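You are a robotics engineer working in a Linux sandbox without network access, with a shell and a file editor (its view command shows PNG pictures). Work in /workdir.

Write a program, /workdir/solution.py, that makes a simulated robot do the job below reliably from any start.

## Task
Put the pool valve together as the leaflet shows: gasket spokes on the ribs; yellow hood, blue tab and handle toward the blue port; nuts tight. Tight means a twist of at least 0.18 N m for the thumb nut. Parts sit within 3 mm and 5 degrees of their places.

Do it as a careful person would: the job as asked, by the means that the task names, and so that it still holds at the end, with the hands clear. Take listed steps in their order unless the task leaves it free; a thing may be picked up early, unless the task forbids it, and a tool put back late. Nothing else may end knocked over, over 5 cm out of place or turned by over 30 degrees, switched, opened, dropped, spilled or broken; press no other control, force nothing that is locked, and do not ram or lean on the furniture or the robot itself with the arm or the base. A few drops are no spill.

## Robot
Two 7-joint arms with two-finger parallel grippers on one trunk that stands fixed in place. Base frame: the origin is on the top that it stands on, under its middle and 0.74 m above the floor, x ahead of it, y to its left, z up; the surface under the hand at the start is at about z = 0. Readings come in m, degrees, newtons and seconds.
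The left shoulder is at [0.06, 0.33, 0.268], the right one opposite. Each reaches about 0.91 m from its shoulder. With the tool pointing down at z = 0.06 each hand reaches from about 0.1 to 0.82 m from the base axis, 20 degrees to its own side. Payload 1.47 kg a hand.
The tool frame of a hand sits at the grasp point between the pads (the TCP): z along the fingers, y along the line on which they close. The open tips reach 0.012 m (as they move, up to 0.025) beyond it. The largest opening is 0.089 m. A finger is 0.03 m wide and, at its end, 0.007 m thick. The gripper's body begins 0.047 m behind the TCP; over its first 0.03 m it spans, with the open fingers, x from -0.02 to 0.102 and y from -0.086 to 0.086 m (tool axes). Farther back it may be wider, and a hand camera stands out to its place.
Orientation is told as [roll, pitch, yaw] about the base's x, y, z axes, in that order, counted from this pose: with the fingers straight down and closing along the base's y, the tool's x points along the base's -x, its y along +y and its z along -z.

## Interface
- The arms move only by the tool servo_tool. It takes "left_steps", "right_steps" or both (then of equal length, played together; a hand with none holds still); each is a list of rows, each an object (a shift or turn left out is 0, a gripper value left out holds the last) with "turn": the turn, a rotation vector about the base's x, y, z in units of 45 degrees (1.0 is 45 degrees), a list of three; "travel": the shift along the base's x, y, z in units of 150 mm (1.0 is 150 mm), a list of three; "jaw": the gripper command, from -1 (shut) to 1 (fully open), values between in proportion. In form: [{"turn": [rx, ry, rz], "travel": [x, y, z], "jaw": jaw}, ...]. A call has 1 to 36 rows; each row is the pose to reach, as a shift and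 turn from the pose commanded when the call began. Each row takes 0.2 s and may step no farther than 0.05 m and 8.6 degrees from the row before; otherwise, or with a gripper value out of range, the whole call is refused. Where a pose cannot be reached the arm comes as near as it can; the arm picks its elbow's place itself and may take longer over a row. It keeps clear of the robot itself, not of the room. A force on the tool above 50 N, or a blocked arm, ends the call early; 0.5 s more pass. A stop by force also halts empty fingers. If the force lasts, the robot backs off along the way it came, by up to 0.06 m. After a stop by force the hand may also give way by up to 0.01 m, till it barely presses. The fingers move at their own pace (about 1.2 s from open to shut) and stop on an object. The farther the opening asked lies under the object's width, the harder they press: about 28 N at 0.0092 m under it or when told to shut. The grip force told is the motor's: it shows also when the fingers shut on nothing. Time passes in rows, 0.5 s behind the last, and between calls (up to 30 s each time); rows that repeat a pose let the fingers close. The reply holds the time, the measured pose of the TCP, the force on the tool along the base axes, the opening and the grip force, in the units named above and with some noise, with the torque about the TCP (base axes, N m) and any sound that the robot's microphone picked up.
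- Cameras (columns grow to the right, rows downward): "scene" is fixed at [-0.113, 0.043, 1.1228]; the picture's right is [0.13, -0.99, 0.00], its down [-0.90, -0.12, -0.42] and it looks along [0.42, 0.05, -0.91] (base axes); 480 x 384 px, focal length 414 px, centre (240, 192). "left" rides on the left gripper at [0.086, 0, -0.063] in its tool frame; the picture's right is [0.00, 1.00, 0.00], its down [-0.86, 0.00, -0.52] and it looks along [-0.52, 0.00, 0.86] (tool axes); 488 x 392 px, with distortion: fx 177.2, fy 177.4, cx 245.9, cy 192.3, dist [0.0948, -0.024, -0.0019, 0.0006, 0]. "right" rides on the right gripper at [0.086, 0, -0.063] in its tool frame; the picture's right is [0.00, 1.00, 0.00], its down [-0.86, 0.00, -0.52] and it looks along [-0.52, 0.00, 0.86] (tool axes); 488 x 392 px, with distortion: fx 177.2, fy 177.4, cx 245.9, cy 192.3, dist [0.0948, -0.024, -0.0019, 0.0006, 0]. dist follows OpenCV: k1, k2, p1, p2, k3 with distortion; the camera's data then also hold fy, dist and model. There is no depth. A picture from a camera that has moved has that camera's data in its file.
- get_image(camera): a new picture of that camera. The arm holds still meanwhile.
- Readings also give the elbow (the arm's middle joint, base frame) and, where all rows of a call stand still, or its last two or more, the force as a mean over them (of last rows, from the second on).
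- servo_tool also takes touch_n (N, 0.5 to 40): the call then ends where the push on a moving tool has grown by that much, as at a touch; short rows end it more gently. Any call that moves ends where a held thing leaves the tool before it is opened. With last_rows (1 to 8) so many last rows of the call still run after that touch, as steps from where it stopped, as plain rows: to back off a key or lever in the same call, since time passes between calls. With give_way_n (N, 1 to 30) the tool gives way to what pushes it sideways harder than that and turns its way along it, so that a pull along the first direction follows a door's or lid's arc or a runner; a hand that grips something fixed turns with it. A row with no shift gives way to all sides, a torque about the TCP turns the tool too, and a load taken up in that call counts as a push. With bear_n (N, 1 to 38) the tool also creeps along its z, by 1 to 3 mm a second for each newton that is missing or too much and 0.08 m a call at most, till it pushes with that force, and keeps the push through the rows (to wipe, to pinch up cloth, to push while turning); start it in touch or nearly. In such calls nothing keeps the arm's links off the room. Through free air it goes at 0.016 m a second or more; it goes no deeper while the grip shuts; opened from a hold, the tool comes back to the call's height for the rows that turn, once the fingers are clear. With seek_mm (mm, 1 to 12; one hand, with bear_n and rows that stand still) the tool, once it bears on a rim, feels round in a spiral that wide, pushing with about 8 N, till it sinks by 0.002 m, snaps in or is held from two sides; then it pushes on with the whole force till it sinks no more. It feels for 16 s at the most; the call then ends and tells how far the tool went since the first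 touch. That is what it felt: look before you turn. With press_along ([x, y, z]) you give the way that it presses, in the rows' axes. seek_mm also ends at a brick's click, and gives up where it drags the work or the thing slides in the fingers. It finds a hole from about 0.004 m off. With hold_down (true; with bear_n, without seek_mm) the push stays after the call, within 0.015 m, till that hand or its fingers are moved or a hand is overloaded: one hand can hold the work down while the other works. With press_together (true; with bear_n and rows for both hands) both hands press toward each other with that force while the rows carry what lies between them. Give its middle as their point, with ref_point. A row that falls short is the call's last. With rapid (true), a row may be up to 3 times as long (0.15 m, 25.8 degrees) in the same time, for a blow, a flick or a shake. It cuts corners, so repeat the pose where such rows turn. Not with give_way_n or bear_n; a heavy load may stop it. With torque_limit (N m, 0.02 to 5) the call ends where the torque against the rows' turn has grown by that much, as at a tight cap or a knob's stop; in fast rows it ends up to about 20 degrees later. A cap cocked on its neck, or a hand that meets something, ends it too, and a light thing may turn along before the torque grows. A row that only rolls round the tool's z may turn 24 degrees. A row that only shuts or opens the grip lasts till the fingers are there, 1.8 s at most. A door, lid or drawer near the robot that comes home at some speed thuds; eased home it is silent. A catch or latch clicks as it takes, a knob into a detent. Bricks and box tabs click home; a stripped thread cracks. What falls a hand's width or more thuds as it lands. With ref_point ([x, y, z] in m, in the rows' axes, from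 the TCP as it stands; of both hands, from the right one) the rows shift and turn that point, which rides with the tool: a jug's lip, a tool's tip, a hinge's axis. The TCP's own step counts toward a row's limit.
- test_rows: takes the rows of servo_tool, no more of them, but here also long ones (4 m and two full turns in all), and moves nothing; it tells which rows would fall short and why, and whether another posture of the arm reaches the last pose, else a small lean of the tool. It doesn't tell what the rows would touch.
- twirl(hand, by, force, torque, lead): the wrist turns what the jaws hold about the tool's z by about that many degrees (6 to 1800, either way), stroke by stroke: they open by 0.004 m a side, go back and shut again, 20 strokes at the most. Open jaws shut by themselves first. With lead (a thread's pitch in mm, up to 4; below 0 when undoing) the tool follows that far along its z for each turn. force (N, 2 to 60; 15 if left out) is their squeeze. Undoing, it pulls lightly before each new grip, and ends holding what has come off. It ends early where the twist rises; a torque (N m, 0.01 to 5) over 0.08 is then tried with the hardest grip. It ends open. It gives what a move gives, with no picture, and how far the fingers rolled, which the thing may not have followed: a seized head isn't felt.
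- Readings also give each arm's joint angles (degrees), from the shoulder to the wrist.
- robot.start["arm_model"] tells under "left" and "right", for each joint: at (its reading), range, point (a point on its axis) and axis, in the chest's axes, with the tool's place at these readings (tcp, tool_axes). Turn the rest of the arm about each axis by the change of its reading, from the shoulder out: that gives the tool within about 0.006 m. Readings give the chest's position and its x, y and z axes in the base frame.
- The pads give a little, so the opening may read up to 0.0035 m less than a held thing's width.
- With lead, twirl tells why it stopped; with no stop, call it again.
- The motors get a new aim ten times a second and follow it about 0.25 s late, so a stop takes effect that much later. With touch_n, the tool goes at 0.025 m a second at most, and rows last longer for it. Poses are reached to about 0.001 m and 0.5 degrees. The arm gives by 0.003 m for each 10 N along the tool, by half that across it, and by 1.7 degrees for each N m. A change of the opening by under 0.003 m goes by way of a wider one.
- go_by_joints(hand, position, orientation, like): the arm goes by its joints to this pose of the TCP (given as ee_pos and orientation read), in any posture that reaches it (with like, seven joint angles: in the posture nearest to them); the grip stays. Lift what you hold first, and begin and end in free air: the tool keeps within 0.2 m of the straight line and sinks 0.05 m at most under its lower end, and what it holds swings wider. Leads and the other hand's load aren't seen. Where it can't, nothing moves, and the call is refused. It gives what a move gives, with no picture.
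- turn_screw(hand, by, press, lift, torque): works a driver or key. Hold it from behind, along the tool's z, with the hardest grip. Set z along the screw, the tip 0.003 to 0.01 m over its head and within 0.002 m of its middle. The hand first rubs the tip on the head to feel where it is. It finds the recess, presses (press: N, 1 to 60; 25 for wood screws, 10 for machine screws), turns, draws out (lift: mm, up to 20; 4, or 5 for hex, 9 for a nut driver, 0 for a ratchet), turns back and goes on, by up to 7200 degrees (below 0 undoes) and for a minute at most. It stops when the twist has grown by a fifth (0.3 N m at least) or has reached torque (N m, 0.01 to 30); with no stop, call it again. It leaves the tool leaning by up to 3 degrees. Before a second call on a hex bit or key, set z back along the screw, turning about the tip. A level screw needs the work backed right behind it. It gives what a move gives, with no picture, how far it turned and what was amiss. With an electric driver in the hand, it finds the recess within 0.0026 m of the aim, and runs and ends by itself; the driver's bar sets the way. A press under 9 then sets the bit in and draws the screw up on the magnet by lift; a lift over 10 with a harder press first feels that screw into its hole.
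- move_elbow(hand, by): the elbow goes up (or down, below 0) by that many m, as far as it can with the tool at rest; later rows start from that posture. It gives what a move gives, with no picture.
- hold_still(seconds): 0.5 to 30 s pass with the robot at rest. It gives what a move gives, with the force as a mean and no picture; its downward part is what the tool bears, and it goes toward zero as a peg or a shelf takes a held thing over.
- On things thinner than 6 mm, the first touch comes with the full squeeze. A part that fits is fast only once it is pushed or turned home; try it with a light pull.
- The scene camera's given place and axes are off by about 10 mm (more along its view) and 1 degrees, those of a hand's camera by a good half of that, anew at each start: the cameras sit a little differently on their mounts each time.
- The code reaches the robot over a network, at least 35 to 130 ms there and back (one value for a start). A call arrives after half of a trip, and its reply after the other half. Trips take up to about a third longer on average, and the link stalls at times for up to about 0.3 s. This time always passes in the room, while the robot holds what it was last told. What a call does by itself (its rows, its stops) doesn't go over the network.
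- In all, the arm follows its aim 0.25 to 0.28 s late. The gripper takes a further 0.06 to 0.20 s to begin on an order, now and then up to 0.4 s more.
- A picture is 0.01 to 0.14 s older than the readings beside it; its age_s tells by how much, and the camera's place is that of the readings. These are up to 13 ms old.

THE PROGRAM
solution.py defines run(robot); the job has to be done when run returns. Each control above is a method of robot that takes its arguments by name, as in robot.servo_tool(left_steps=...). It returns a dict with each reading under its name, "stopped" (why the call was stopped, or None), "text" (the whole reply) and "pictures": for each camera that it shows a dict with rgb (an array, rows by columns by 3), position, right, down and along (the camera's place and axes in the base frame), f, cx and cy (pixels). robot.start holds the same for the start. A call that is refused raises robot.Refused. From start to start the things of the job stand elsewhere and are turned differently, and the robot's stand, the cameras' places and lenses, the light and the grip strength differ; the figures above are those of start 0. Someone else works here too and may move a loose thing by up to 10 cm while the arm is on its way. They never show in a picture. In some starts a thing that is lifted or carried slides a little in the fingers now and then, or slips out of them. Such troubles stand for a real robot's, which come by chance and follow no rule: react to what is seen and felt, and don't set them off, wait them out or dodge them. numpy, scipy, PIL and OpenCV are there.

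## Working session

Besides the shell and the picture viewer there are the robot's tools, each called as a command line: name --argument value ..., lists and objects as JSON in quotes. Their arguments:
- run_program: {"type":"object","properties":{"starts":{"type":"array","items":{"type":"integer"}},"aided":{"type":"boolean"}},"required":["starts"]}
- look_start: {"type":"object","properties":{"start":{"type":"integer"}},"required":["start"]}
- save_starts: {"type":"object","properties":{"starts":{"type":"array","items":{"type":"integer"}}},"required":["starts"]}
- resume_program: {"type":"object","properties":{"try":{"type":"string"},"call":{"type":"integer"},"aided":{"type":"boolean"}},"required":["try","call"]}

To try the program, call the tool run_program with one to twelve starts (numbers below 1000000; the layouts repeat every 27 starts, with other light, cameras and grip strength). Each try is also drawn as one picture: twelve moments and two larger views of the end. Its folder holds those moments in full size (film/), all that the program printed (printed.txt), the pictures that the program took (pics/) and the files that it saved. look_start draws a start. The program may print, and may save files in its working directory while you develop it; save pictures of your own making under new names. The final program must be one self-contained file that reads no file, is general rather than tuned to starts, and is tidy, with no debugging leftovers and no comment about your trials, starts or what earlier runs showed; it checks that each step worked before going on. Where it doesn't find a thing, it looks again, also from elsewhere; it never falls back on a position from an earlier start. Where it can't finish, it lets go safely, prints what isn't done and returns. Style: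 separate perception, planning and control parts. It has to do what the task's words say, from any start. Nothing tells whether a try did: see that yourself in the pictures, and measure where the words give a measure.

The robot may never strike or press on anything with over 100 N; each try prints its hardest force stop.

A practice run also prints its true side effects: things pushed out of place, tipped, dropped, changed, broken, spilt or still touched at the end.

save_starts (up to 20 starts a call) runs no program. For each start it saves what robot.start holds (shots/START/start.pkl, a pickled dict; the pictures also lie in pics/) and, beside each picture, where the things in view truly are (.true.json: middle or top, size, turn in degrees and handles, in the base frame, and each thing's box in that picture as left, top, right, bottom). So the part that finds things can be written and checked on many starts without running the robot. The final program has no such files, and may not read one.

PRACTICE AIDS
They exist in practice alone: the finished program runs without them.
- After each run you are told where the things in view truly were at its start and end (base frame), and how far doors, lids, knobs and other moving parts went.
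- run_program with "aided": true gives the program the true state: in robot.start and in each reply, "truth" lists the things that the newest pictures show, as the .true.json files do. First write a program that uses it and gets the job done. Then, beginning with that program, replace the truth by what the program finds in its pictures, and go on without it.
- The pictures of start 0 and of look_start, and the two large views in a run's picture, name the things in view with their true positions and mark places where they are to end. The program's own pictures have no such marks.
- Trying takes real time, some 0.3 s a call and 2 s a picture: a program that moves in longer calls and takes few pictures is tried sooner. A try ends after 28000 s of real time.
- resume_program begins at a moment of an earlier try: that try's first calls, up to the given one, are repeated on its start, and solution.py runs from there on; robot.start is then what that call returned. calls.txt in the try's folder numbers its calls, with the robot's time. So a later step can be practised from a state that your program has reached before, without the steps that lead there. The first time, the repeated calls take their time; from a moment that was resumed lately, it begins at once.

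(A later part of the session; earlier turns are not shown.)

```bash
cd /workdir; cat src/g_plan.py; cat src/b_models.py
```

```text
# ======================================================================================
# Planning: how to hold each part, and where it goes
# ======================================================================================

HOVER = 0.07
THREAD_LENGTH = 0.0065
STANCES = {"rotor": [rotation(X, 16)], "handle": [ON_SIDE, ON_SIDE.T, rotation(Y, -22)], "pin": [ON_SIDE], "nut": [FLAT, ON_SIDE]}
AROUND = [(np.array([*polar(1, turn), 0]), np.array([*polar(1, turn + 90), 0])) for turn in range(0, 180, 10)]


class Grip:
    """A way to hold a thing: the tool's pose in the thing's frame, and the width between the pads.

    It still holds if the fingers come to a stop up to `spare` short of that pose. A grip that is
    only planned asks for more `clearance` round the hand than one that has been taken.
    """

    def __init__(self, tool, point, width, opening, spare=0.0, cost=0.0, clearance=0.8 * MM):
        self.tool, self.point, self.width, self.opening = tool, point, width, opening
        self.spare, self.cost, self.clearance = spare, cost, clearance


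def pinches(point, closing, down, width, play, depth, leans=(0,), rise=15.0, cost=0.0):
    """Grips round a point (mm), with the camera on either side and the tool leaning about the closing line.

    The pads' lowest corner passes the point by `depth`; at the point their edge lies at most `rise` higher.
    """
    grips = []
    for y in (closing, -closing):
        for lean in leans:
            z = rotation(y, lean) @ down
            x, sine, cosine = np.cross(y, z), np.sin(np.radians(abs(lean))), np.cos(np.radians(lean))
            along = min(15.0, rise / max(sine, 1e-6))
            edge = np.add(point, (depth - along * sine) * down) + (15 - along) * np.sign(lean) * x
            place = edge * MM - tip_reach(width * MM) * z
            grips.append(Grip(Pose(place, np.c_[x, y, z]), np.multiply(point, MM), width * MM, (width + play) * MM,
                              max(2.5, 0.7 * min(depth, 8)) * MM, cost + abs(lean) / 30))
    return grips


def round_pinches(height, width, play, depth, leans, rise=15.0, cost=0.0):
    return [grip for _, closing in AROUND
            for grip in pinches((0, 0, height), closing, -Z, width, play, depth, leans, rise, cost)]


def slanted_pinches(height, width):
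    """Grips that serve a short cylinder both when it stands and when it lies."""
    return [grip for out, closing in AROUND[::9] for side in (-1, 1) for end in (-1, 1)
            for grip in pinches((0, 0, height), closing, unit(side * out + end * Z), width, 14, 0.5, cost=2.0)]


def on_stem_flat(leans=(0,)):
    return pinches((0, 0, 79), Y, -Z, 7.6, 24, 9, leans)


def over_cheeks(down):
    """Grips on the back of the pin's head, which lean so that the pads pass over the cheeks of its cradle."""
    grips = pinches((0, 0, -16), np.cross(Z, down), down, 16, 5, 6.3, (-18, 18))
    return [grip for grip in grips if grip.tool.R[2, 2] > 0]


@lru_cache(maxsize=None)
def grips_for(name, raised):
    """The grips for a kind of thing; `raised` tells that it lies on a wooden rest."""
    few, many = (0, -15, 15), (0, -15, 15, -28, 28)
    most = (*many, -7, 7, -40, 40)
    if name == "gasket":
        return [grip for turn in range(0, 360, 60) for grip in pinches(
            (*polar(30, turn), 4), np.array([*polar(1, turn + 90), 0]), -Z, 7.1, 7.5, 2.7, few)]
    if name == "rotor":
        return on_stem_flat(many) + round_pinches(50, 17.8, 20, 14, (0, -20, 20, -40, 40), cost=1.0)
    if name == "washer":
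        return round_pinches(3, 34, 12, 1.8, most, rise=1.8)
    if name == "spring":
        return round_pinches(12, 30, 16, 6, most, rise=5) + slanted_pinches(12, 30)
    if name == "cover":
        return round_pinches(26, 52, 22, 13, many)
    if name == "nut":
        return round_pinches(11.5, 25.2, 16, 7, most, rise=5) + slanted_pinches(11.5, 25.2) + [
            grip for _, closing in AROUND[::9] for grip in pinches((0, 0, 11.5), closing, Z, 25.2, 14, 4.3, (-45, 45), 4.3)]
    if name == "handle":
        return [grip for x, cost in ((-4, 0), (32, 0.6)) for grip in pinches((x, 0, 12), Y, -Z, 25.2, 17, 8, many, cost=cost)] + [
            grip for x, z, width, cost in ((33, 12, 22.8, 0), (95, 17, 17.2, 0.6)) for side in (-Y, Y)
            for grip in pinches((x, 0, z), Z, side, width, 18, 8, many, cost=cost)] + [
            grip for side in (-Y, Y) for grip in pinches((63.7, 0, -17.5), X, side, 19.7, 14, 7, cost=2.5)]
    return [grip for down in (X, Y, -X, -Y) for grip in over_cheeks(down) + (
        [] if raised else pinches((0, 0, -16), np.cross(Z, down), down, 16, 12, 4.5))]


class Seat:
    """Where a part belongs on the valve, and the way along which it gets there from `run` m before.

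    The hand brings it to within `short` m of there, and something else does the rest.
    """

    def __init__(self, name, pose, run, way=-Z, short=0.0):
        self.kind, self.pose, self.way, self.back = KINDS[name], pose, way, -way * (run - short)
        self.part, self.turns = None, 0
        self.goals = [pose.shifted(-way * short) @ upright(0, 0, 0, turn) for turn in range(0, 360, self.kind.period or 15)]

    def miss(self, pose):
        """By how many m and degrees a part at this pose is off the seat; a small part's play counts less."""
        local = self.pose.inv @ pose
        twist = abs(wrap(local.yaw, self.kind.period)) if self.kind.period else 0.0
        if self.kind.shape.small:
            return np.linalg.norm(local.p * (0.6, 0.6, 1.2)), 0.6 * local.tilt
        return np.linalg.norm(local.p), np.hypot(local.tilt, twist)

    def fits(self, pose, most_shift=0.004, most_turn=4.0):
        shift, turn = self.miss(pose)
        return shift < most_shift and turn < most_turn

    def engages(self, pose):
        """Whether a part at this pose is somewhere on its way in."""
        off = pose.p - self.goals[0].p
        return np.linalg.norm(np.cross(off, self.way)) < 0.008 and (self.back - off) @ self.way < 0


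def seats_on(body):
    """The leaflet's steps in their order; x of the body points to its blue port."""
    def at(height, place=(0, 0)):
        return body @ Pose(np.array([place[0], place[1], height]) * MM)

    return [Seat("gasket", at(50), 0.044), Seat("rotor", at(60), 0.036), Seat("washer", at(78.3), 0.079, short=0.002),
            Seat("spring", at(84.3), 0.073), Seat("cover", at(85), 0.071),
            *[Seat("nut", at(93, stud), 0.02, short=THREAD_LENGTH) for stud in STUDS], Seat("handle", at(127), 0.03),
            Seat("pin", at(139.4, (0, -12.2)) @ Pose(R=rotation(X, -90)), 0.038, way=body.R @ Y)]


class Planner:
    """Rates one arm's poses among the obstacles; a cost is infinite where something cannot be done.

    `shortfalls` lists the poses that the arm has failed to reach.
    """

    def __init__(self, linkage, obstacles, table, shortfalls):
        self.linkage, self.obstacles, self.table, self.shortfalls = linkage, obstacles, table, shortfalls

    def risks(self, tools):
        """Per tool pose a cost for being near the other arm's base, or like a pose that was not reached."""
        p, R = stack(tools)
        from_base = carried(tools, np.array([-0.15 * Z, CAMERA.p]))[..., :2] - self.linkage.shoulder[:2] * (1, -1)
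        cost = 2 * ramp(np.linalg.norm(from_base, axis=2) + (0, 0.04), 0.24, 0.16).max(1)
        for pose in self.shortfalls:
            cost += 3 * ramp(np.linalg.norm(p - pose.p, axis=1), 0.1, 0.03) * ramp((R * pose.R).sum((1, 2)), 1.5, 2.9)
        return cost

    def costs(self, tools, gap, backs, least=0.8 * MM):
        """Per tool pose the cost of being there and of backing away from it by its vector."""
        tools, backs = np.array(tools), np.broadcast_to(backs, (len(tools), 3))
        line = [[tool.shifted(share * back) for tool, back in zip(tools, backs)] for share in (0, 0.2, 0.5, 1)]
        free = np.min([hand_clearances(poses, gap, self.obstacles) for poses in line], axis=0)
        lean = np.array([180 - tool.tilt for tool in tools])
        costs = np.where((free > least) & (hand_heights(tools, gap) > 0.5 * MM) & (lean < 65),
                         ramp(free, least + 0.007, least) + lean / 40, np.inf)
        fine = np.flatnonzero(np.isfinite(costs))
        if len(fine):
            ends = [poses[i] for poses in (line[0], line[-1]) for i in fine]
            costs[fine] += (strains(self.linkage, ends, self.obstacles) + self.risks(ends)).reshape(2, -1).max(0)
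        return costs

    def pick_costs(self, thing, grips):
        costs = np.array([grip.cost for grip in grips])
        for opening in {grip.opening for grip in grips}:
            group = [i for i, grip in enumerate(grips) if grip.opening == opening]
            tools = [thing.pose @ grips[i].tool for i in group]
            costs[group] += self.costs(tools, opening, [-HOVER * tool.R[:, 2] for tool in tools])
            points = carried(tools, hand_balls(round(opening, 3))[0])
            near_rest = ramp(self.table.from_rests(points), 0.012, 0.002) * (points[..., 2] < RESTS_TOP)
            costs[group] += near_rest.sum(1) / 8
            p, R = stack(tools)
            for miss in thing.misses:
                alike = ramp(np.abs(R[:, :, 1] @ miss.R[:, 1]), 0.75, 1) * ramp(R[:, :, 2] @ miss.R[:, 2], 0.9, 1)
                costs[group] += 1.5 * alike * ramp(np.linalg.norm(p - miss.p, axis=1), 0.025, 0.005)
        return costs

    def best_placing(self, grip, goals, back):
        """The cost and the best of the goals for a thing that is held with this grip."""
        costs = self.costs([goal @ grip.tool for goal in goals], grip.opening, back, grip.clearance)
        return costs.min(), goals[costs.argmin()]

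    def free_spots(self, kind, near, count=3):
        """Places on the bare table where a thing may be set down, roomy ones near a point first."""
        spots = table_grid(WORK_AREA, 0.03).reshape(-1, 3)
        reach = np.linalg.norm((spots - self.linkage.shoulder)[:, :2], axis=1)
        spots = spots[(reach > 0.25) & (reach < 0.55) & (self.table.inside(spots) > 0.12) & (spots[:, 0] > 0.15)]
        room = np.minimum(self.table.from_clutter(spots), clearances(spots[:, None] + 0.005 * Z, 0.0, self.obstacles, 0.2))
        room -= kind.shape.radius
        order = np.argsort(np.linalg.norm(spots - near, axis=1) + ramp(room, 0.06, 0.0))
        return spots[order][room[order] > 0.005][:count]

    def best_look(self, poses, gap=FULL_GAP):
        """The first of the poses that is easy to reach, else the easiest, else None."""
        costs = self.costs(poses, gap, 0.02 * Z, least=0.012) - [(180 - pose.tilt) / 40 for pose in poses]
        return poses[(np.maximum(costs, 0.6) + 0.01 * np.arange(len(poses))).argmin()] if np.isfinite(costs.min()) else None


def grips_agree(first, second):
    """Whether two hands can hold a thing at once with these grips, and each can come and go."""
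    if angle_between(first.tool.R[:, 2], second.tool.R[:, 2]) < 70:
        return False
    for staying, moving in ((first, second), (second, first)):
        centres, radii = hand_balls(round(staying.width + 0.006, 3))
        line = [drawn_back(moving.tool, by) for by in (0, 0.015, 0.04)]
        if hand_clearances(line, moving.opening, [(Cloud(centres, radii), staying.tool)]).min() < 0.005:
            return False
    return True


def best_meeting(giver, taker, given, taken, thing):
    """The cost and the pose of a thing at which two hands, leaning evenly, can both hold it."""
    level = Rotation.align_vectors([-Z], [unit(given.R[:, 2] + taken.R[:, 2])])[0].as_matrix()
    across, apart = level @ (taken.R[:, 2] - given.R[:, 2]), giver.linkage.shoulder - taker.linkage.shoulder
    square_on = np.degrees(np.arctan2(apart[1], apart[0]) - np.arctan2(across[1], across[0]))
    poses = [Pose((x, y, z), rotation(Z, square_on + turn) @ level) for x in (0.3, 0.38, 0.46) for y in (-0.12, 0, 0.12)
             for z in (0.13, 0.21) for turn in (0, -25, 25)]
    costs = np.array([np.linalg.norm(pose.p - thing.middle) + 4 * pose.p[2] for pose in poses])
    for planner, holds in ((giver, given), (taker, taken)):
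        tools = [pose @ holds for pose in poses]
        costs += planner.costs(tools, 0.045, [-HOVER * tool.R[:, 2] for tool in tools], least=0.025)
    costs[clearances(carried(poses, thing.kind.shape.corners), 0.0, giver.obstacles) < 0.02] = np.inf
    return costs.min(), poses[costs.argmin()]


class Leg:
    """Where a held thing goes next: onto its seat, into the other hand with the grip `taken`, or onto the table."""

    def __init__(self, cost, goal=None, seat=None, taken=None):
        self.cost, self.goal, self.seat, self.taken = cost, goal, seat, taken


def cheapest(legs):
    return min(legs, key=lambda leg: leg.cost, default=Leg(np.inf))


class Routes:
    """The ways for a thing to go, best first: straight to its seat, through the other hand, or by the table.

    `planners` has a planner for each of the two hands. Without a seat the thing is only put aside,
    and one whose hold is in doubt goes by the table if it can.
    """

    def __init__(self, planners, thing, seat):
        self.planners, self.thing, self.seat = planners, thing, seat
        self.grips = grips_for(thing.kind.name, 0.013 < thing.middle[2] < RESTS_TOP)
        onward = [self.to_seat, self.to_other_hand] if seat else []
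        aside = [partial(self.to_table, stance) for stance in STANCES.get(thing.kind.name, [FLAT])]
        self.ways = aside + onward if thing.doubts > 1 else onward + aside

    def to_seat(self, hand, grip):
        return Leg(*self.planners[hand].best_placing(grip, self.seat.goals, self.seat.back), seat=self.seat)

    def to_other_hand(self, hand, grip):
        other = next(other for other in self.planners if other is not hand)
        offers = sorted(((taken.cost + self.to_seat(other, taken).cost, taken) for taken in self.grips
                         if grips_agree(grip, taken)), key=by_score)
        legs = []
        for onward, taken in offers[:3]:
            cost, meeting = best_meeting(self.planners[hand], self.planners[other], grip.tool, taken.tool, self.thing)
            legs.append(Leg(cost + onward, meeting, taken=taken))
        return cheapest(legs)

    def to_table(self, stance, hand, grip):
        kind, planner = self.thing.kind, self.planners[hand]
        spins = [stance @ rotation(Z, spin) for spin in range(0, 360, 360 if kind.period else 90)]
        spin = min(spins, key=lambda R: (R @ grip.tool.R)[2, 2])
        rests = [resting(kind.shape, rotation(Z, yaw) @ spin) for yaw in range(0, 360, 30)]
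        goals = [rest.shifted(spot) for spot in planner.free_spots(kind, self.thing.middle) for rest in rests]
        if not goals:
            return Leg(np.inf)
        drop = max(0.0, MM - hand_heights([goals[0] @ grip.tool], grip.opening)[0])
        cost, goal = planner.best_placing(grip, [goal.shifted(drop * Z) for goal in goals], HOVER * Z)
        return Leg(cost + drop / 0.005 if drop < 0.008 else np.inf, goal)

    def next_leg(self, hand, grip):
        """The best leg for a thing that is in hand, or None."""
        legs = (way(hand, grip) for way in self.ways)
        return next((leg for leg in legs if np.isfinite(leg.cost)), None)

    def best_pick(self, surcharges):
        """The hand and the grip with which the best way begins, or None."""
        picks = sorted(((cost + surcharges[hand], hand, grip) for hand, planner in self.planners.items()
                        for cost, grip in zip(planner.pick_costs(self.thing, self.grips), self.grips)
                        if np.isfinite(cost)), key=by_score)
        for way in self.ways:
            least, best = np.inf, None
            for cost, hand, grip in picks[:80]:
                if cost + 0.3 < least and (best is None or way != self.to_other_hand or cost < picks[0][0] + 0.7):
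                    total = cost + way(hand, grip).cost
                    if total < least:
                        least, best = total, (hand, grip)
            if best:
                note("choose", self.thing.kind.name, self.thing.pose, getattr(way, "__name__", "table"), least, best[0].side, self.thing.pose @ best[1].tool)
                return best
        return None

# ======================================================================================
# Models: the gripper and the things on the table (solids in mm)
# ======================================================================================

FULL_GAP = 0.0889
CAMERA = Pose((0.0862, 0, -0.063), np.array([(0, 1, 0), (-0.8552, 0, -0.5183), (-0.5183, 0, 0.8552)]).T)
DOWN = np.diag([-1.0, 1.0, -1.0])


def tip_reach(gap):
    """How far the finger tips stand beyond the TCP at this opening."""
    return np.sqrt(0.055 ** 2 - (gap / 2 - 0.009) ** 2) - 0.0299


def polar(radius, degrees):
    return radius * np.cos(np.radians(degrees)), radius * np.sin(np.radians(degrees))


def link(a, b, radius, half_width):
    return Solid([(x, *np.add(end, polar(radius, turn))) for x in (-half_width, half_width)
                  for end in (a, b) for turn in range(0, 360, 45)], "black")


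def slab(outline, half_width, colour):
    """An outline in x and z, spread evenly to both sides in y."""
    return Solid([(x, y, z) for x, z in outline for y in (-half_width, half_width)], colour)


@lru_cache(maxsize=None)
def fingers(gap):
    inner, tip, solids = gap / 2 / MM, tip_reach(gap) / MM - 0.8, []
    for s in (-1, 1):
        joint, elbow = (s * (inner + 11), tip - 46), (s * (inner + 26), tip - 61)
        solids += [block((-14.8, 14.8), (s * inner, s * (inner + 7.5)), (tip - 39, tip), "black"),
                   block((-9, 9), (s * (inner + 5), s * (inner + 12.5)), (tip - 46, tip - 9), "black"),
                   link(joint, (s * 20, -76), 7.5, 15), link(joint, elbow, 7, 7), link(elbow, (s * 35, -91), 7, 7)]
    return Shape(*solids, block((-20, 20), (-50, 50), (-80, -47), "white"))


STUDS = [np.array([*polar(75, turn), 0]) for turn in (45, 225, 135, 315)]
BODY = Shape(
    barrel(83.6, (0, 5.5), "beige"), barrel(65, (1, 84), "beige"), barrel(87.7, (74.7, 85), "beige"),
    barrel(57.9, (50, 120), None), barrel((57.9, 60.8), (80.9, 85), None), barrel(50.1, (8, 50), None),
    *[block((-55, 55), (-4.45, 4.45), (7, 50), "beige", turn) for turn in (0, 60, 120)],
    barrel(13.3, (7, 50), "beige"), barrel(5.8, (12, 50), None),
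    *[barrel(2.7, (85, 105.6), "steel", at) for at in STUDS],
    *[barrel(radius, span, colour, (0, 0, 42), axis) for axis, ring in ((X, "blue"), (Y, "black"), (-X, "black"))
      for radius, span, colour in ((27.5, (87.5, 105.5), ring), (15.5, (87.5, 105.5), None))])
GASKET = Shape(barrel(56.4, (0, 8), "black"), barrel(50, (0, 8), None),
               *[block((-54, 54), (-3.55, 3.55), (0, 8), "black", turn) for turn in (0, 60, 120)],
               barrel(13.1, (0, 8), "black"), barrel(6, (0, 8), None))
ROTOR = Shape(
    barrel(55, (-2, 8), "grey"), barrel(17.8, (8, 18.3), "grey"), barrel(8.9, (18.3, 67), "grey"),
    barrel(4.5, (-16, -2), "grey"), slab([(s * x, z) for s in (-1, 1) for x, z in ((7.6, 67), (7.6, 87.2), (4.8, 90))], 3.8, "grey"),
    barrel(3.8, (-3.8, 3.8), None, (0, 0, 79.5), Y),
    Solid([(*polar(r, turn), z) for turn in (-32, 0, 32)
           for r, z in ((18.6, 8), (18.6, 18.3), (54.8, 8), (48.3, 18.3))], "yellow"))
WASHER = Shape(barrel(17, (0, 6), "white"), barrel(10.1, (0, 6), None))
SPRING = Shape(barrel(15, (0, 24), "steel"), barrel(11.7, (0, 24), None))
COVER = Shape(barrel(87.7, (0, 8), "black"), barrel(26, (8, 40.5), "black"), barrel(9.5, (0, 41), None),
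              *[barrel(3.3, (0, 8.3), None, at) for at in STUDS], prism([(80, -13), (80, 13), (104, 0)], (2, 10), "blue"))
NUT = Shape(barrel(7.5, (0, 6), "brass"), barrel(12.6, (6, 17), "brass"), barrel(3.3, (0, 16), None),
            barrel((3.3, 4.2), (16, 17), None))
HANDLE = Shape(
    slab([(-19.7, 0), (-19.7, 23.6), (9, 23.6), (9, 0)], 12.2, "red"),
    slab([(9, 0), (9, 23.6), (71.8, 21.4), (71.8, 3.4)], 12.2, "red"),
    slab([(71.8, 3.4), (71.8, 21.4), (112.3, 26.1), (112.3, 13.8)], 12.2, "red"),
    slab([(51.6, 5), (74.4, 5), (63.3, -33.9), (70.1, -33.9)], 3.5, "red"),
    block((-8.3, 8.3), (-4.6, 4.6), (0, 23.6), None), barrel(3.8, (-12.2, 12.2), None, (0, 0, 12.3), Y))
PIN = Shape(barrel(8, (-15.6, 0), "steel"), barrel(3, (0, 28.6), "steel"), barrel((3, 1.5), (28.6, 31.2), "steel"))
LEAFLET = Shape(Solid([(x, y, z) for x in (-210, 210) for y, z in ((-96, 0), (45, 265), (50, 265), (96, 0))], "grey"))
ARM_BASE = Shape(barrel(69, (0, 16), "white"), barrel(55, (16, 200), "white"), barrel(64, (200, 320), "white"))
OWN_COLUMN = Shape(barrel(80, (60, 320), "white"))
OTHER_COLUMN = Shape(barrel(100, (120, 560), "white"))
WALL = Shape(block((-1000, 1000), (15, 300), (0, 380), "white"), block((-1000, 1000), (100, 300), (380, 900), "white"))
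RESTS_TOP = 0.033
POLE = Shape(block((-130, 55), (-45, 45), (0, 130), "black"), block((-130, 10), (-30, 30), (130, 900), "black"))


def resting(shape, R):
    """The pose in which a shape with this attitude touches z = 0 and has its middle over the origin."""
    x, y, _ = R @ shape.middle
    return Pose((-x, -y, -(shape.corners @ R[2]).min()), R)


class Kind:
    """A sort of thing: its shape, its symmetry about z in degrees (0: round) and how it may rest.

    `rests` lists attitudes, each with the height of its support; `mark` is a second colour
    that tells which way the thing points.
    """

    def __init__(self, name, shape, colour, period, yaw_step, rests=((np.eye(3), 0),), mark=None, sure=0.6):
        self.name, self.shape, self.colour, self.period, self.mark = name, shape, colour, period, mark
        self.yaw_step, self.sure, self.resting_poses = yaw_step, sure, []
        self.supports = {support * MM for _, support in rests}
        for attitude, support in rests:
            for yaw in np.arange(0, max(period, 1) if abs(attitude[2, 2]) > 0.999 else 360, yaw_step):
                self.resting_poses.append(resting(shape, rotation(Z, yaw) @ attitude).shifted(support * MM * Z))

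    def canonical(self, pose):
        """The same placement, told with z up where both ends are alike, and x level where a round thing lies."""
        if self.name in ("gasket", "washer", "spring") and pose.tilt > 90:
            pose = pose @ Pose(2 * self.shape.middle[2] * Z, rotation(X, 180))
        if not self.period:
            axis = pose.R[:, 2]
            x = unit(np.cross(Z if abs(axis[2]) < 0.9 else Y, axis))
            pose = Pose(pose.p, np.c_[x, np.cross(axis, x), axis])
        return pose


FLAT, ON_SIDE = np.eye(3), rotation(X, 90)
KINDS = {kind.name: kind for kind in (
    Kind("body", BODY, "beige", 360, 15, mark="blue", sure=0.4),
    Kind("leaflet", LEAFLET, "grey", 360, 8, sure=0.5),
    Kind("gasket", GASKET, "black", 60, 10, ((FLAT, 0), (FLAT, 12)), sure=0.5),
    Kind("rotor", ROTOR, "grey", 360, 30, [(FLAT, 6)] + [
        (rotation((*polar(1, way), 0), lean), 0) for lean, step in ((17, 45), (120, 90)) for way in range(0, 360, step)],
        mark="yellow"),
    Kind("washer", WASHER, "white", 0, 45),
    Kind("spring", SPRING, "steel", 0, 30, ((FLAT, 0), (ON_SIDE, 0)), sure=0.7),
    Kind("cover", COVER, "black", 360, 15, mark="blue", sure=0.5),
    Kind("nut", NUT, "brass", 0, 24, [(rotation(X, lean), 0) for lean in (0, 180, 90, 50)]),
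    Kind("handle", HANDLE, "red", 360, 15, ((ON_SIDE, 0), (ON_SIDE.T, 0), (FLAT, 0), (rotation(Y, -22), 0))),
    Kind("pin", PIN, "steel", 0, 20, ((ON_SIDE, 10), (ON_SIDE, 0)), sure=0.5))}
```

```bash
cd /workdir; cat dev/t9.py; cat dev/eng.py; cat dev/devtail.py; cat dev/build.py; cat dev/show.sh; cat dev/t45.py
```

```text
from eng import *
import sys
LOUD[0]=False
def fake(n):
    S=pickle.load(open(f'/workdir/shots/{n}/start.pkl','rb'))
    class R: start=S
    F=Fitter(R); sc=F.scene; T=all_truth(n)
    B=json.load(open('/workdir/dev/bodies.json')).get(str(n))
    if not B: return None
    sc.things.append(Thing(KINDS['body'],upright(B[0],B[1],0,-90)))
    wood=np.zeros(table_grid(WORK_AREA,MAP_STEP).shape[:2],bool); G=table_grid(WORK_AREA,MAP_STEP)
    for t in T:
        k=NAMES.get(t['name']); c=np.array(t['centre'])
        if not k:
            loc=(G-c)@rotation(Z,t['yaw']); wood|=(abs(loc[...,0])<t['size'][0]/2)&(abs(loc[...,1])<t['size'][1]/2); continue
        Rm=rotation(Z,t['yaw'])
        if k=='rotor': Rm=rotation((1,n%3-1,0),t['tilt'])@Rm
        if k=='handle': Rm=Rm@(ON_SIDE if n%2 else ON_SIDE.T) if t['tilt']>60 else Rm@rotation(Y,-t['tilt'])
        if k=='pin': Rm=Rm@ON_SIDE
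        if k=='leaflet': Rm=Rm
        sc.things.append(Thing(KINDS[k],Pose(c-Rm@KINDS[k].shape.middle,Rm)))
    tb=sc.table=Table.__new__(Table); lo,hi=B[1]-0.66,B[1]+0.66; tb.span=(max(lo,-0.84),min(hi,0.84))
    tb.sides=ConvexHull([(0,tb.span[0]),(0,tb.span[1]),(0.74,tb.span[0]),(0.74,tb.span[1])]).equations
    tb.rest_distances=tb.clutter_distances=distance_map(wood)
    sc.fence_in(); return F
if __name__=='__main__':
  for n in [int(a) for a in sys.argv[1:]] or range(27):
    F=fake(n)
    if not F: print(n,'no body'); continue
    sc=F.scene; out=[]; t0=time.time()
    for seat in seats_on(sc.one('body').pose):
        L=sc.loose(seat.kind.name)
        if not L: out.append(seat.kind.name[:3]+':?'); continue
        th=min(L,key=lambda t:np.linalg.norm(t.middle-seat.pose.p)); t1=time.time()
        rid=sc.riders(th)
        r=F.place.routes(th,seat); p=r.best_pick({a:0 for a in F.arms})
        if p is None: s='NONE'
        else:
            leg=r.next_leg(*p); tool=th.pose@p[1].tool
            s='%s%s%.0f/%.1f'%(p[0].side[0],'' if leg.seat else 'H' if leg.taken else 'T',180-tool.tilt,leg.cost)
        out.append('%s:%s%s%s'%(seat.kind.name[:3],s,'+rider' if rid else '','(%.0fs)'%(time.time()-t1) if time.time()-t1>2 else ''))
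        th.pose=seat.pose; th.placed=True
    print(n,' '.join(out),flush=True)
import glob,json,sys,time,pickle
sys.path.append('/workdir/dev')
for _f in sorted(glob.glob('/workdir/src/[a-z]_*.py')): exec(compile(open(_f).read(),_f,'exec'))
from mont import mont
np.set_printoptions(suppress=True,linewidth=200,precision=2)
def tp(r,s): return Pose(r[s+'_ee_pos'],Rotation.from_euler('xyz',r[s+'_orientation'],degrees=True).as_matrix()@np.diag([-1,1,-1]))
def ps(p): return '(%.1f %.1f %.1f y%.1f t%.1f)'%(*(p.p*1e3),p.yaw,p.tilt)
def overlay(v,items,scale=5,pad=12,box=None,gamma=0.8,rot=True,screens=(),dot=14):
    T=[Trace(s,p,v,screens,2) for s,p in items]; px=np.vstack([t.pixels for t in T]+[np.zeros((0,2))])
    if box is None:
        if not len(px): return np.zeros((50,50,3),np.uint8)
        box=[*np.maximum(px.min(0)-pad,0).astype(int),*np.minimum(px.max(0)+pad,v.size).astype(int)]
    im=(255*(v.image[box[1]:box[3],box[0]:box[2],::-1]/255)**gamma).astype(np.uint8)
    if scale>50: scale=scale/max(im.shape)
    im=cv2.resize(im,None,fx=scale,fy=scale,interpolation=cv2.INTER_CUBIC)
    for p in px:
        q=((p-box[:2]+0.5)*scale-0.5); cv2.circle(im,tuple((q*16).astype(int)),dot,(0,255,0),-1,cv2.LINE_AA,4)
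    return im[::-1,::-1].copy() if rot else im
FULL=[0,0,488,392]
NAMES={'spoked gasket':'gasket','valve rotor':'rotor','thrust washer':'washer','valve spring':'spring','valve cover':'cover','thumb nut':'nut','valve handle':'handle','handle pin':'pin','leaflet':'leaflet'}
def truth(n):
    T={}
    for f in glob.glob(f'/workdir/shots/{n}/pics/*.true.json'):
        for t in json.load(open(f))['things']: T[t['name'],tuple(t['centre'])]=t
    return list(T.values())
def note(*a):
    def f(a):
        if isinstance(a,Pose): return ps(a)
        if isinstance(a,(float,np.floating)): return '%.4g'%a
        if isinstance(a,np.ndarray): return np.array2string(a,precision=4 if np.abs(a).max(initial=0)<1 else 2,suppress_small=True,max_line_width=300)
        return str(a)
    if LOUD[0]: print(*[f(x) for x in a],flush=True)
LOUD=[True]
def load(run):
    f=open(glob.glob(f'/workdir/runs/{run}*/log.pkl')[0],'rb'); L=[]
    while True:
        try: L.append(pickle.load(f))
        except EOFError: return L
def all_truth(n):
    T={}
    for m in (n%27,n%27+27):
        for t in truth(m): T.setdefault((t['name'],tuple(np.round(t['centre'],2))),t)
    return list(T.values())
def compare(scene,n):
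    T=all_truth(n); out=[]
    for th in scene.things:
        c=[t for t in T if NAMES.get(t['name'])==th.kind.name]
        if c:
            t=min(c,key=lambda t:np.linalg.norm(t['centre']-th.middle)); out.append('%s %.0f/%.0f'%(th.kind.name[:4],1e3*np.linalg.norm(t['centre']-th.middle),th.pose.tilt-t['tilt']))
    return ' '.join(out)+' MISSING '+str(scene.missing())
def state(run,call):
    """A Fitter with the saved state, its arms as after that call, and the log."""
    L=load(run); S=pickle.load(open(glob.glob(f'/workdir/runs/{run}*/state_{call}.pkl')[0],'rb'))
    class R: start=dict(L[0][2],arm_model=S['model'])
    F=Fitter(R); sc=F.scene
    for n,p,Rm,placed in S['things']:
        t=Thing(KINDS[n],Pose(p,Rm)); t.placed=placed; sc.things.append(t)
    sc.table=Table.__new__(Table); vars(sc.table).update(S['table']); sc.fence_in()
    for a,(p,Rm,tint) in zip(F.place.arms,S['cams']): a.camera.mount,a.camera.table_tint=Pose(p,Rm),tint
    return F,L
def view_at(F,L,n,first=0):
    nm,kw,r=L[n-first]; a=F.place.arms[kw['camera']=='right']; a.read(L[n-first-1][2])
    v=View(r['pictures'][a.side],a.camera,a.tool,a.gap); v.truth=r.get('truth'); return v


# ---- development only ----
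import pickle, time, traceback
_CLOCK = [0.0]; _STEP = [0.0]
def _ps(a):
    if isinstance(a, Pose): return '(%.1f %.1f %.1f y%.1f t%.1f)' % (*(a.p * 1e3), a.yaw, a.tilt)
    if isinstance(a, (float, np.floating)): return '%.4g' % a
    if isinstance(a, np.ndarray): return np.array2string(a, precision=4 if np.abs(a).max(initial=0) < 1 else 2, suppress_small=True, max_line_width=300)
    return str(a)
_TRUTH = []
def note(*a):
    extra = ''
    poses = [x for x in a if isinstance(x, Pose)]
    if len(a) > 1 and isinstance(a[1], str) and a[1] in KINDS and poses:
        mid = poses[0](KINDS[a[1]].shape.middle)
        c = [t for t in _TRUTH if t['name'].split()[-1] == a[1]]
        if c:
            t = min(c, key=lambda t: np.linalg.norm(t['centre'] - mid))
            extra = '| err %s true y%.0f t%.0f' % (np.round((mid - t['centre']) * 1e3, 1), t['yaw'], t['tilt'])
    print('%6.1f' % _CLOCK[0], *[_ps(x) for x in a], extra, file=_NOTES, flush=True)
_NOTES = open('notes.txt', 'w')
class _Recorder:
    def __init__(s, robot):
        s._r = robot; s.start = robot.start; s.Refused = robot.Refused; s._f = open('log.pkl', 'wb'); s._n = 0
        _CLOCK[0] = _STEP[0] = robot.start['clock']
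        pickle.dump(('start', {}, dict(robot.start)), s._f)
    def __getattr__(s, name):
        def call(**kw):
            s._n += 1
            if _CLOCK[0] - _STEP[0] > globals().get('CAP', 330): raise SystemError('step too long')
            try: r = getattr(s._r, name)(**kw)
            except s.Refused as e:
                pickle.dump((name, kw, 'REFUSED ' + str(e)), s._f); s._f.flush(); note('REFUSED', s._n, name, e); raise
            pickle.dump((name, kw, dict(r)), s._f); s._f.flush()
            _CLOCK[0] = r.get('clock', _CLOCK[0])
            if name == 'get_image':
                note('  picture', s._n, kw['camera'])
                t = r.get('truth') or []
                _TRUTH[:] = t.get('things', []) if isinstance(t, dict) else t
            elif r.get('stopped') or 'sound' in r.get('text', ''): note('   call', s._n, name, r.get('stopped'), [l for l in r['text'].split('\n') if 'sound' in l])
            return r
        return call
_run = run
def run(robot):
    t = time.time(); c = time.process_time()
    try: _run(_Recorder(robot))
    except Exception: print(traceback.format_exc()[-120:]); traceback.print_exc(file=_NOTES)
    note('END real', time.time() - t, 'cpu', time.process_time() - c); print('END clock %.0f real %.0f' % (_CLOCK[0], time.time() - t))
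def _save_state(F, name):
    sc = F.scene
    pickle.dump(dict(things=[(t.kind.name, t.pose.p, t.pose.R, t.placed) for t in sc.things], table=dict(vars(sc.table)),
                     cams=[(a.camera.mount.p, a.camera.mount.R, a.camera.table_tint) for a in F.place.arms],
                     model=F.robot.start['arm_model']), open(name, 'wb'))
def _load_state(F, name):
    S = pickle.load(open(name, 'rb')); sc = F.scene
    for n, p, R, placed in S['things']:
        t = Thing(KINDS[n], Pose(p, R)); t.placed = placed; sc.things.append(t)
    sc.table = Table.__new__(Table); vars(sc.table).update(S['table']); vars(sc.table).setdefault('clutter_distances', sc.table.rest_distances)
    sc.fence_in()
    for a, (p, R, tint) in zip(F.place.arms, S['cams']): a.camera.mount, a.camera.table_tint = Pose(p, R), tint
_advance = Fitter.advance
def _advance_saving(F, seat):
    if globals().get('RESUME') and not getattr(F, '_resumed', False):
        F._resumed = True
        for s in F.seats:
            near = [t for t in F.scene.all(s.kind.name) if t.placed and np.linalg.norm(t.pose.p - s.pose.p) < 0.01]
            if near: s.part = near[0]
        seat.turns = 0; return
    index = F.seats.index(seat)
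    if index >= globals().get('STOP_AT', 99): raise SystemError('stop')
    if seat.turns == 1: _save_state(F, 'state_%d.pkl' % F.robot._n); note('STEP', index, seat.kind.name, 'after call', F.robot._n); F._since = _CLOCK[0]
    _STEP[0] = getattr(F, '_since', 0) or F.robot.start['clock']
    _advance(F, seat)
Fitter.advance = _advance_saving
if globals().get('SKIP_SCREW'):
    _tighten = Fitter.tighten
    def _no_tighten(F, nut, seat):
        seat.skip = F.seats.index(seat) != 5 + int(abs(F.robot.start['left_ee_pos'][0]) * 1e4 + 0.5) % 4
        return min(F.arms, key=lambda a: np.linalg.norm(a.tool.p - seat.pose.p)) if seat.skip else _tighten(F, nut, seat)
    Fitter.tighten = _no_tighten
    _inspect = Workplace.inspect
    Workplace.inspect = lambda W, arm, thing, seat: getattr(seat, 'skip', False) or _inspect(W, arm, thing, seat)
if globals().get('RESUME'):
    _init = Fitter.__init__
    def _init2(F, robot):
        robot.start = dict(robot.start); robot.start.setdefault('arm_model', pickle.load(open(RESUME, 'rb'))['model'])
        robot._n = int(RESUME.split('_')[-1][:-4])
        _init(F, robot); _load_state(F, RESUME)
    Fitter.__init__ = _init2; Workplace.survey = lambda s: None
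import glob,sys,re
src=''.join(open(f).read()+'\n' for f in sorted(glob.glob('/workdir/src/[a-z]_*.py')))
if 'final' in sys.argv:
    import ast
    lines=src.split('\n'); drop=set()
    for n in ast.walk(ast.parse(src)):
        if isinstance(n,ast.Expr) and isinstance(n.value,ast.Call) and getattr(n.value.func,'id','')=='note': drop|=set(range(n.lineno-1,n.end_lineno))
    src='\n'.join(l for i,l in enumerate(lines) if i not in drop).rstrip()+'\n'
else:
    for extra in sys.argv[1:]:
        if extra.startswith('resume='):
            run,call=extra[7:].split(':'); src+='RESUME=%r\n'%glob.glob(f'/workdir/runs/{run}*/state_{call}.pkl')[0]
        elif extra=='noscrew': src+='SKIP_SCREW=True\n'
        elif extra.startswith('cap='): src+='CAP=%s\n'%extra[4:]
        elif extra.startswith('stop='): src+='STOP_AT=%s\n'%extra[5:]
        else: src+=open(extra).read()
    src+=open('/workdir/dev/devtail.py').read()
compile(src,'solution.py','exec'); open('/workdir/solution.py','w').write(src); print(len(src.split('\n')),'lines')
#!/bin/bash
# show.sh RUN [from-pattern] : the notes, shortened
f=$(ls -d /workdir/runs/$1*/ | tail -1)notes.txt
sed -n "/${2:-STEP}/,\$p" $f | grep -v "picture\|stock\| call .*changed by as much" | sed -E 's/stopped in row [0-9]+ \([a-z]+ hand\): //; s/the force on the tool changed by as much as was asked/TOUCH/; s/; the commanded pose.*(got|one)//; s/ +/ /g; s/\[ /[/g; s/ None//' | grep -v "${3:-zzzz}" | cut -c1-${W:-230}
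from t9 import *
n,name=int(sys.argv[1]),sys.argv[2]
F=fake(n); sc=F.scene; B=sc.one('body').pose; th=sc.one(name)
sc.things=[t for t in sc.things if t.kind.name in('body','leaflet')]+[th]
sc.table.rest_distances=sc.table.rest_distances*0+1
P={a:F.place.planner(a,th) for a in F.arms}; G=grips_for(name,False)
print('body',B.p)
for y in np.arange(float(sys.argv[3]),float(sys.argv[4]),0.02):
    s='%5.0f '%(y*1e3)
    for x in np.arange(0.05,0.33,0.02):
        th.pose=Pose((x,y,0))
        if clearances(th.middle[None,None]*(1,1,0.3),0.018,sc.solids(th))[0]<0: s+='  ## '; continue
        c={a.side[0]:P[a].pick_costs(th,G).min() for a in F.arms}; k=min(c,key=c.get)
        s+=' %s%.1f'%(k,c[k]) if np.isfinite(c[k]) else '  -- '
    print(s,flush=True)
```

```bash
cd /workdir; grep -n "nut\|stroke\|twirl\|SETBACK" runs/023_start32/notes.txt | sed -n 1,200p | cut -c1-220
```

```text
34:  66.0 stock nut 0.7 (72.4 -229.0 -0.7 y0.0 t0.9) | err [-1.5 -0.1 -1.2] true y-8 t0
35:  66.0 stock nut 0.69 (59.0 -131.7 -0.5 y-0.0 t0.4) | err [-1.  -0.7 -1. ] true y-70 t0
36:  66.0 stock nut 0.66 (461.5 -174.8 0.7 y0.0 t0.6) | err [0.6 1.2 0.2] true y97 t0
37:  66.0 stock nut 0.61 (224.7 -335.8 1.4 y-0.0 t0.7) | err [1.6 2.2 0.9] true y129 t0
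161: 284.4 STEP 5 nut after call 173 
162: 284.4 choose nut (461.5 -174.8 0.7 y0.0 t0.6) to_seat 0.307 right (461.8 -175.0 30.2 y50.0 t179.4) | err [0.6 1.2 0.2] true y97 t0
167: 293.6   track nut 0.7603 (460.9 -176.2 -0.2 y3.2 t0.7) 2 | err [-0.2 -0.2 -0.7] true y97 t0
170: 301.9   clasp nut 0.026 0.0252 [ 0.2  -0.05  0.36] 
173: 307.2   before nut (292.4 146.8 137.5 y14.6 t0.2) 0.3649 | err [ 0.5 -0.2  0. ] true y111 t1
174: 307.2   regard nut (292.6 147.4 138.1 y14.6 t1.0) 0.5075 [ 0.6393 -0.0956 -0.5443] [ 0.335  -0.8074  0.0055] | err [0.7 0.5 0.5] true y111 t1
175: 307.2    loose nut (293.0 148.3 138.9 y14.6 t0.7) 0.5156 [ 1.62 -0.14 -1.38] [ 0.4941 -0.139   0.003 ] | err [1.1 1.3 1.4] true y111 t1
176: 307.2    final nut (292.3 146.7 137.2 y14.6 t1.0) | err [ 0.4 -0.2 -0.3] true y111 t1
185: 329.6   stroke (293.1 146.6 122.4 y-74.2 t179.6) 0.0253 [0.  0.9 0.4] [ 44.  20.  22. 111. -10.  51. 145.] 
186: 337.6   stroke (293.0 147.1 122.8 y-74.8 t179.9) 0.0239 [0.  0.7 0.1] [ 45.  20.  20. 111.  -9.  51. 145.] 
187: 345.1   stroke (293.3 146.3 122.2 y-75.3 t179.5) 0.0243 [ 0.6 -2.8  0.5] [ 45.  20.  20. 111.  -9.  51. 146.] 
188: 352.8   stroke (293.4 146.7 122.3 y-75.6 t179.6) 0.024 [ 3.6 -0.9 -0.8] [ 45.  20.  20. 111.  -9.  51. 146.] 
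189: 361.5   stroke (293.1 147.2 121.9 y-75.3 t179.6) 0.0241 [ 1.1  1.8 -0.4] [ 46.  20.  20. 111.  -8.  51. 145.] 
190: 370.4   stroke (293.1 147.1 122.6 y-75.3 t179.7) 0.0241 [-1.2  0.5 -0.1] [ 44.  20.  21. 111.  -9.  51. 146.] 
192: 378.4   stroke (293.3 146.8 123.3 y-56.0 t179.7) 0.0241 [-0.6  0.4  0.1] [ 44.  20.  22. 111.  -9.  51. 126.] 
193: 398.8    call 212 twirl the twist at the wrist rose to the torque asked for [] 
194: 398.8   twirl (293.4 146.5 123.2 y108.4 t179.6) 10 2 the twist at the wrist rose to the torque asked for 0.0373 
196: 402.8 INSPECT nut 0.8791 (292.8 148.1 94.2 y-90.1 t0.4) [1.56 0.22] 1 | err [-0.3  1.1  1.7] true y85 t0
197: 402.8 STEP 6 nut after call 216 
198: 402.8 choose nut (59.0 -131.7 -0.5 y-0.0 t0.4) to_seat 3.945 left (65.9 -128.0 33.2 y30.2 t152.2) | err [-1.  -0.7 -1. ] true y-70 t0
204: 419.4   track nut 0.7422 (59.5 -131.2 0.1 y-3.4 t0.5) 2 | err [-0.4 -0.1 -0.4] true y-70 t0
207: 427.7   clasp nut 0.0255 0.0252 [-0.03  0.08  0.16] 
210: 433.8   before nut (188.0 253.5 137.3 y-44.9 t0.3) 0.1493 | err [ 0.  -0.6 -0.2] true y-115 t1
211: 433.8   regard nut (188.4 253.5 136.8 y-44.9 t0.5) 0.5369 [ 0.3863 -0.1395  0.4798] [ 0.2319 -0.2847  0.0003] | err [ 0.4 -0.6 -0.7] true y-115 t1
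212: 433.8    loose nut (189.0 253.4 137.0 y-45.0 t0.5) 0.5277 [ 0.9885 -0.1793  0.3078] [ 0.2888 -0.153   0.0245] | err [ 1.  -0.7 -0.5] true y-115 t1
213: 433.8    final nut (188.0 253.6 136.7 y-44.9 t0.5) | err [ 0.  -0.5 -0.8] true y-115 t1
220: 443.0 SETBACK the left arm has no clear way 
225: 453.8 find nut [0.1871 0.2532 0.1015] 0.5344 (186.9 252.4 121.7 y0.8 t179.4) | err [-0.1 -0.5  5.2] true y-118 t0
230: 468.4   track nut 0.6894 (187.3 252.9 122.0 y-11.7 t179.4) 2 | err [ 0.3 -0.   5.5] true y-118 t0
235: 479.0 find nut [ 0.2401  0.2001 -0.    ] 0.2045 (344.2 147.1 -0.2 y0.4 t0.3) | err [ 51.2   0.1 -92.7] true y85 t0
240: 491.4 find nut [0.2  0.19 0.  ] 0.2514 (347.6 155.6 16.1 y3.4 t179.5) | err [ 54.6   8.6 -93.4] true y85 t0
246: 507.4   track nut 0.2691 (403.9 96.6 12.7 y141.1 t88.6) 2 | err [116.2 -43.8 -88.1] true y85 t0
252: 521.9 find nut [0.2   0.413 0.   ] 0 (52.0 529.0 0.0 y0.0 t0.0) | err [-135.   276.   -99.5] true y-118 t0
257: 532.8 find nut [0.45 0.19 0.  ] 0.3356 (346.3 150.9 12.2 y122.5 t90.8) | err [ 60.5   8.5 -88.9] true y85 t0
260: 537.5   track nut 0.183 (364.5 153.5 6.0 y-97.3 t49.8) 1 | err [ 65.    7.3 -89.5] true y85 t0
266: 550.0 find nut [ 0.2   -0.033  0.   ] 0.2987 (343.6 146.3 -0.2 y-0.1 t0.1) | err [ 50.6  -0.7 -92.7] true y85 t0
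271: 565.7   track nut 0.2452 (393.5 129.6 12.4 y-21.9 t90.4) 2 | err [ 97.3 -25.3 -88.7] true y85 t0
277: 582.3 find nut [0.45  0.413 0.   ] 0.1322 (523.3 593.1 0.0 y-0.2 t0.2) | err [336.3 340.1 -99.5] true y-118 t0
282: 592.8 find nut [0.2   0.636 0.   ] 0.1678 (401.1 674.3 0.0 y-0.0 t0.1) | err [214.1 421.3 -99.5] true y-118 t0
288: 606.4 find nut [ 0.45  -0.033  0.   ] 0.2975 (439.4 83.2 -0.2 y-0.0 t0.3) | err [146.3 -63.8 -92.7] true y85 t0
294: 623.4   track nut 0.2836 (436.5 90.9 12.9 y75.8 t90.7) 2 | err [151.7 -58.2 -88.2] true y85 t0
299: 641.5 find nut [0.45  0.636 0.   ] 0.2696 (638.4 429.7 12.6 y-162.8 t89.9) | err [342.9 290.8 -88.4] true y85 t0
305: 653.0 find nut [ 0.2   -0.256  0.   ] 0 (88.0 -228.0 0.0 y0.0 t0.0) | err [14.   1.  -0.5] true y-8 t0
310: 664.6 find nut [ 0.45  -0.256  0.   ] 0 (446.0 -140.0 0.0 y0.0 t0.0) | err [223.  198.   -0.5] true y129 t0
316: 677.5 find nut [0.249  0.2001 0.0528] 0.5477 (187.2 252.7 122.0 y0.4 t179.2) | err [ 0.3 -0.3  5.5] true y-118 t0
321: 689.5   track nut 0.7046 (187.5 253.0 121.9 y7.8 t179.8) 2 | err [0.5 0.  5.4] true y-118 t0
322: 689.5 choose nut (187.5 253.0 121.9 y180.0 t179.8) to_other_hand 10.47 left (187.5 241.6 134.4 y89.8 t135.0) | err [0.5 0.  5.4] true y-118 t0
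327: 711.6   track nut 0.661 (187.2 253.2 121.6 y13.8 t179.3) 4 | err [0.1 0.2 5.1] true y-118 t0
330: 722.6   clasp nut 0.0245 0.0252 [ 2.29  0.23 -0.16] 
333: 732.3   before nut (459.4 118.1 209.7 y162.2 t79.0) 0.2131 | err [ 5.  10.5 -3.7] true y148 t102
334: 732.3   regard nut (458.5 117.9 210.8 y162.9 t79.6) 0.3252 [-0.53 -0.16 -1.36] [ 0.13  1.12 -0.61] | err [ 4.2 10.2 -2.6] true y148 t102
335: 732.3    loose nut (456.9 114.5 211.7 y163.5 t79.0) 0.401 [-4.24 -0.19 -2.33] [ 0.24  0.68 -1.12] | err [ 2.6  6.8 -1.7] true y148 t102
336: 732.3    final nut (458.6 118.4 210.6 y163.5 t79.0) | err [ 4.4 10.8 -2.8] true y148 t102
340: 737.2   before nut (458.6 118.4 210.6 y163.5 t79.0) 0.2581 | err [ 4.4 10.8 -2.8] true y148 t102
341: 737.2   regard nut (458.1 117.7 210.9 y164.0 t79.1) 0.2975 [-0.8368 -0.032  -0.4322] [ 0.0876  0.3767 -0.4228] | err [ 4.  10.  -2.5] true y148 t102
342: 737.2    loose nut (458.0 117.5 211.0 y164.2 t79.1) 0.2966 [-1.04 -0.03 -0.49] [ 0.1323  0.5029 -0.6563] | err [ 3.9  9.8 -2.4] true y148 t102
343: 737.2    final nut (458.1 117.7 210.9 y164.0 t79.1) | err [ 4.  10.  -2.5] true y148 t102
346: 747.4   clasp nut 0.0255 0.0252 [-0.03 -0.03  0.11] 
350: 757.4   before nut (187.1 251.3 138.8 y150.3 t0.1) 0.07025 | err [ -0.9   0.3 -10.7] true y93 t178
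351: 757.4   regard nut (187.0 251.1 141.9 y150.3 t6.1) 0.2372 [-0.07  0.21 -3.12] [-0.07  6.1   0.01] | err [-1.9  0.4 -7.6] true y93 t178
352: 757.4    loose nut (190.9 249.8 127.1 y149.4 t24.2) 0.3019 [ 4.01  0.13 11.77] [ 0.21 24.18 -0.09] | err [ -0.4  -0.  -23.2] true y93 t178
353: 757.4    final nut (191.9 249.4 127.6 y149.4 t24.2) | err [  0.6  -0.4 -22.6] true y93 t178
361: 771.1 SETBACK the left arm has no clear way 
366: 781.3 find nut [0.1871 0.2532 0.1015] 0.773 (224.0 244.1 105.3 y82.0 t89.7) | err [-0.6  1.   0.4] true y85 t90
367: 781.3 choose nut (72.4 -229.0 -0.7 y0.0 t0.9) to_seat 4.492 right (75.6 -221.8 32.9 y70.5 t152.2) | err [-1.5 -0.1 -1.2] true y-8 t0
373: 800.2   track nut 0.7603 (73.4 -228.3 0.2 y-5.8 t0.4) 2 | err [-0.6  0.8 -0.3] true y-8 t0
376: 809.1   clasp nut 0.0253 0.0252 [-0.18  0.17  0.13] 
379: 816.1   before nut (186.8 252.6 138.5 y-90.0 t0.4) 0.2044 | err [-0.3 -0.4  0. ] true y-98 t1
380: 816.1   regard nut (186.8 252.7 137.9 y-90.0 t0.4) 0.4677 [-0.0002 -0.1924  0.5821] [ 0.2367 -0.0765 -0.0026] | err [-0.2 -0.3 -0.6] true y-98 t1
381: 816.1    loose nut (186.8 252.8 137.9 y-90.0 t0.4) 0.4675 [-0.0686 -0.2034  0.6067] [ 0.2741 -0.1274 -0.0263] | err [-0.3 -0.3 -0.6] true y-98 t1
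382: 816.1    final nut (186.8 252.7 137.9 y-90.0 t0.4) | err [-0.2 -0.3 -0.6] true y-98 t1
```

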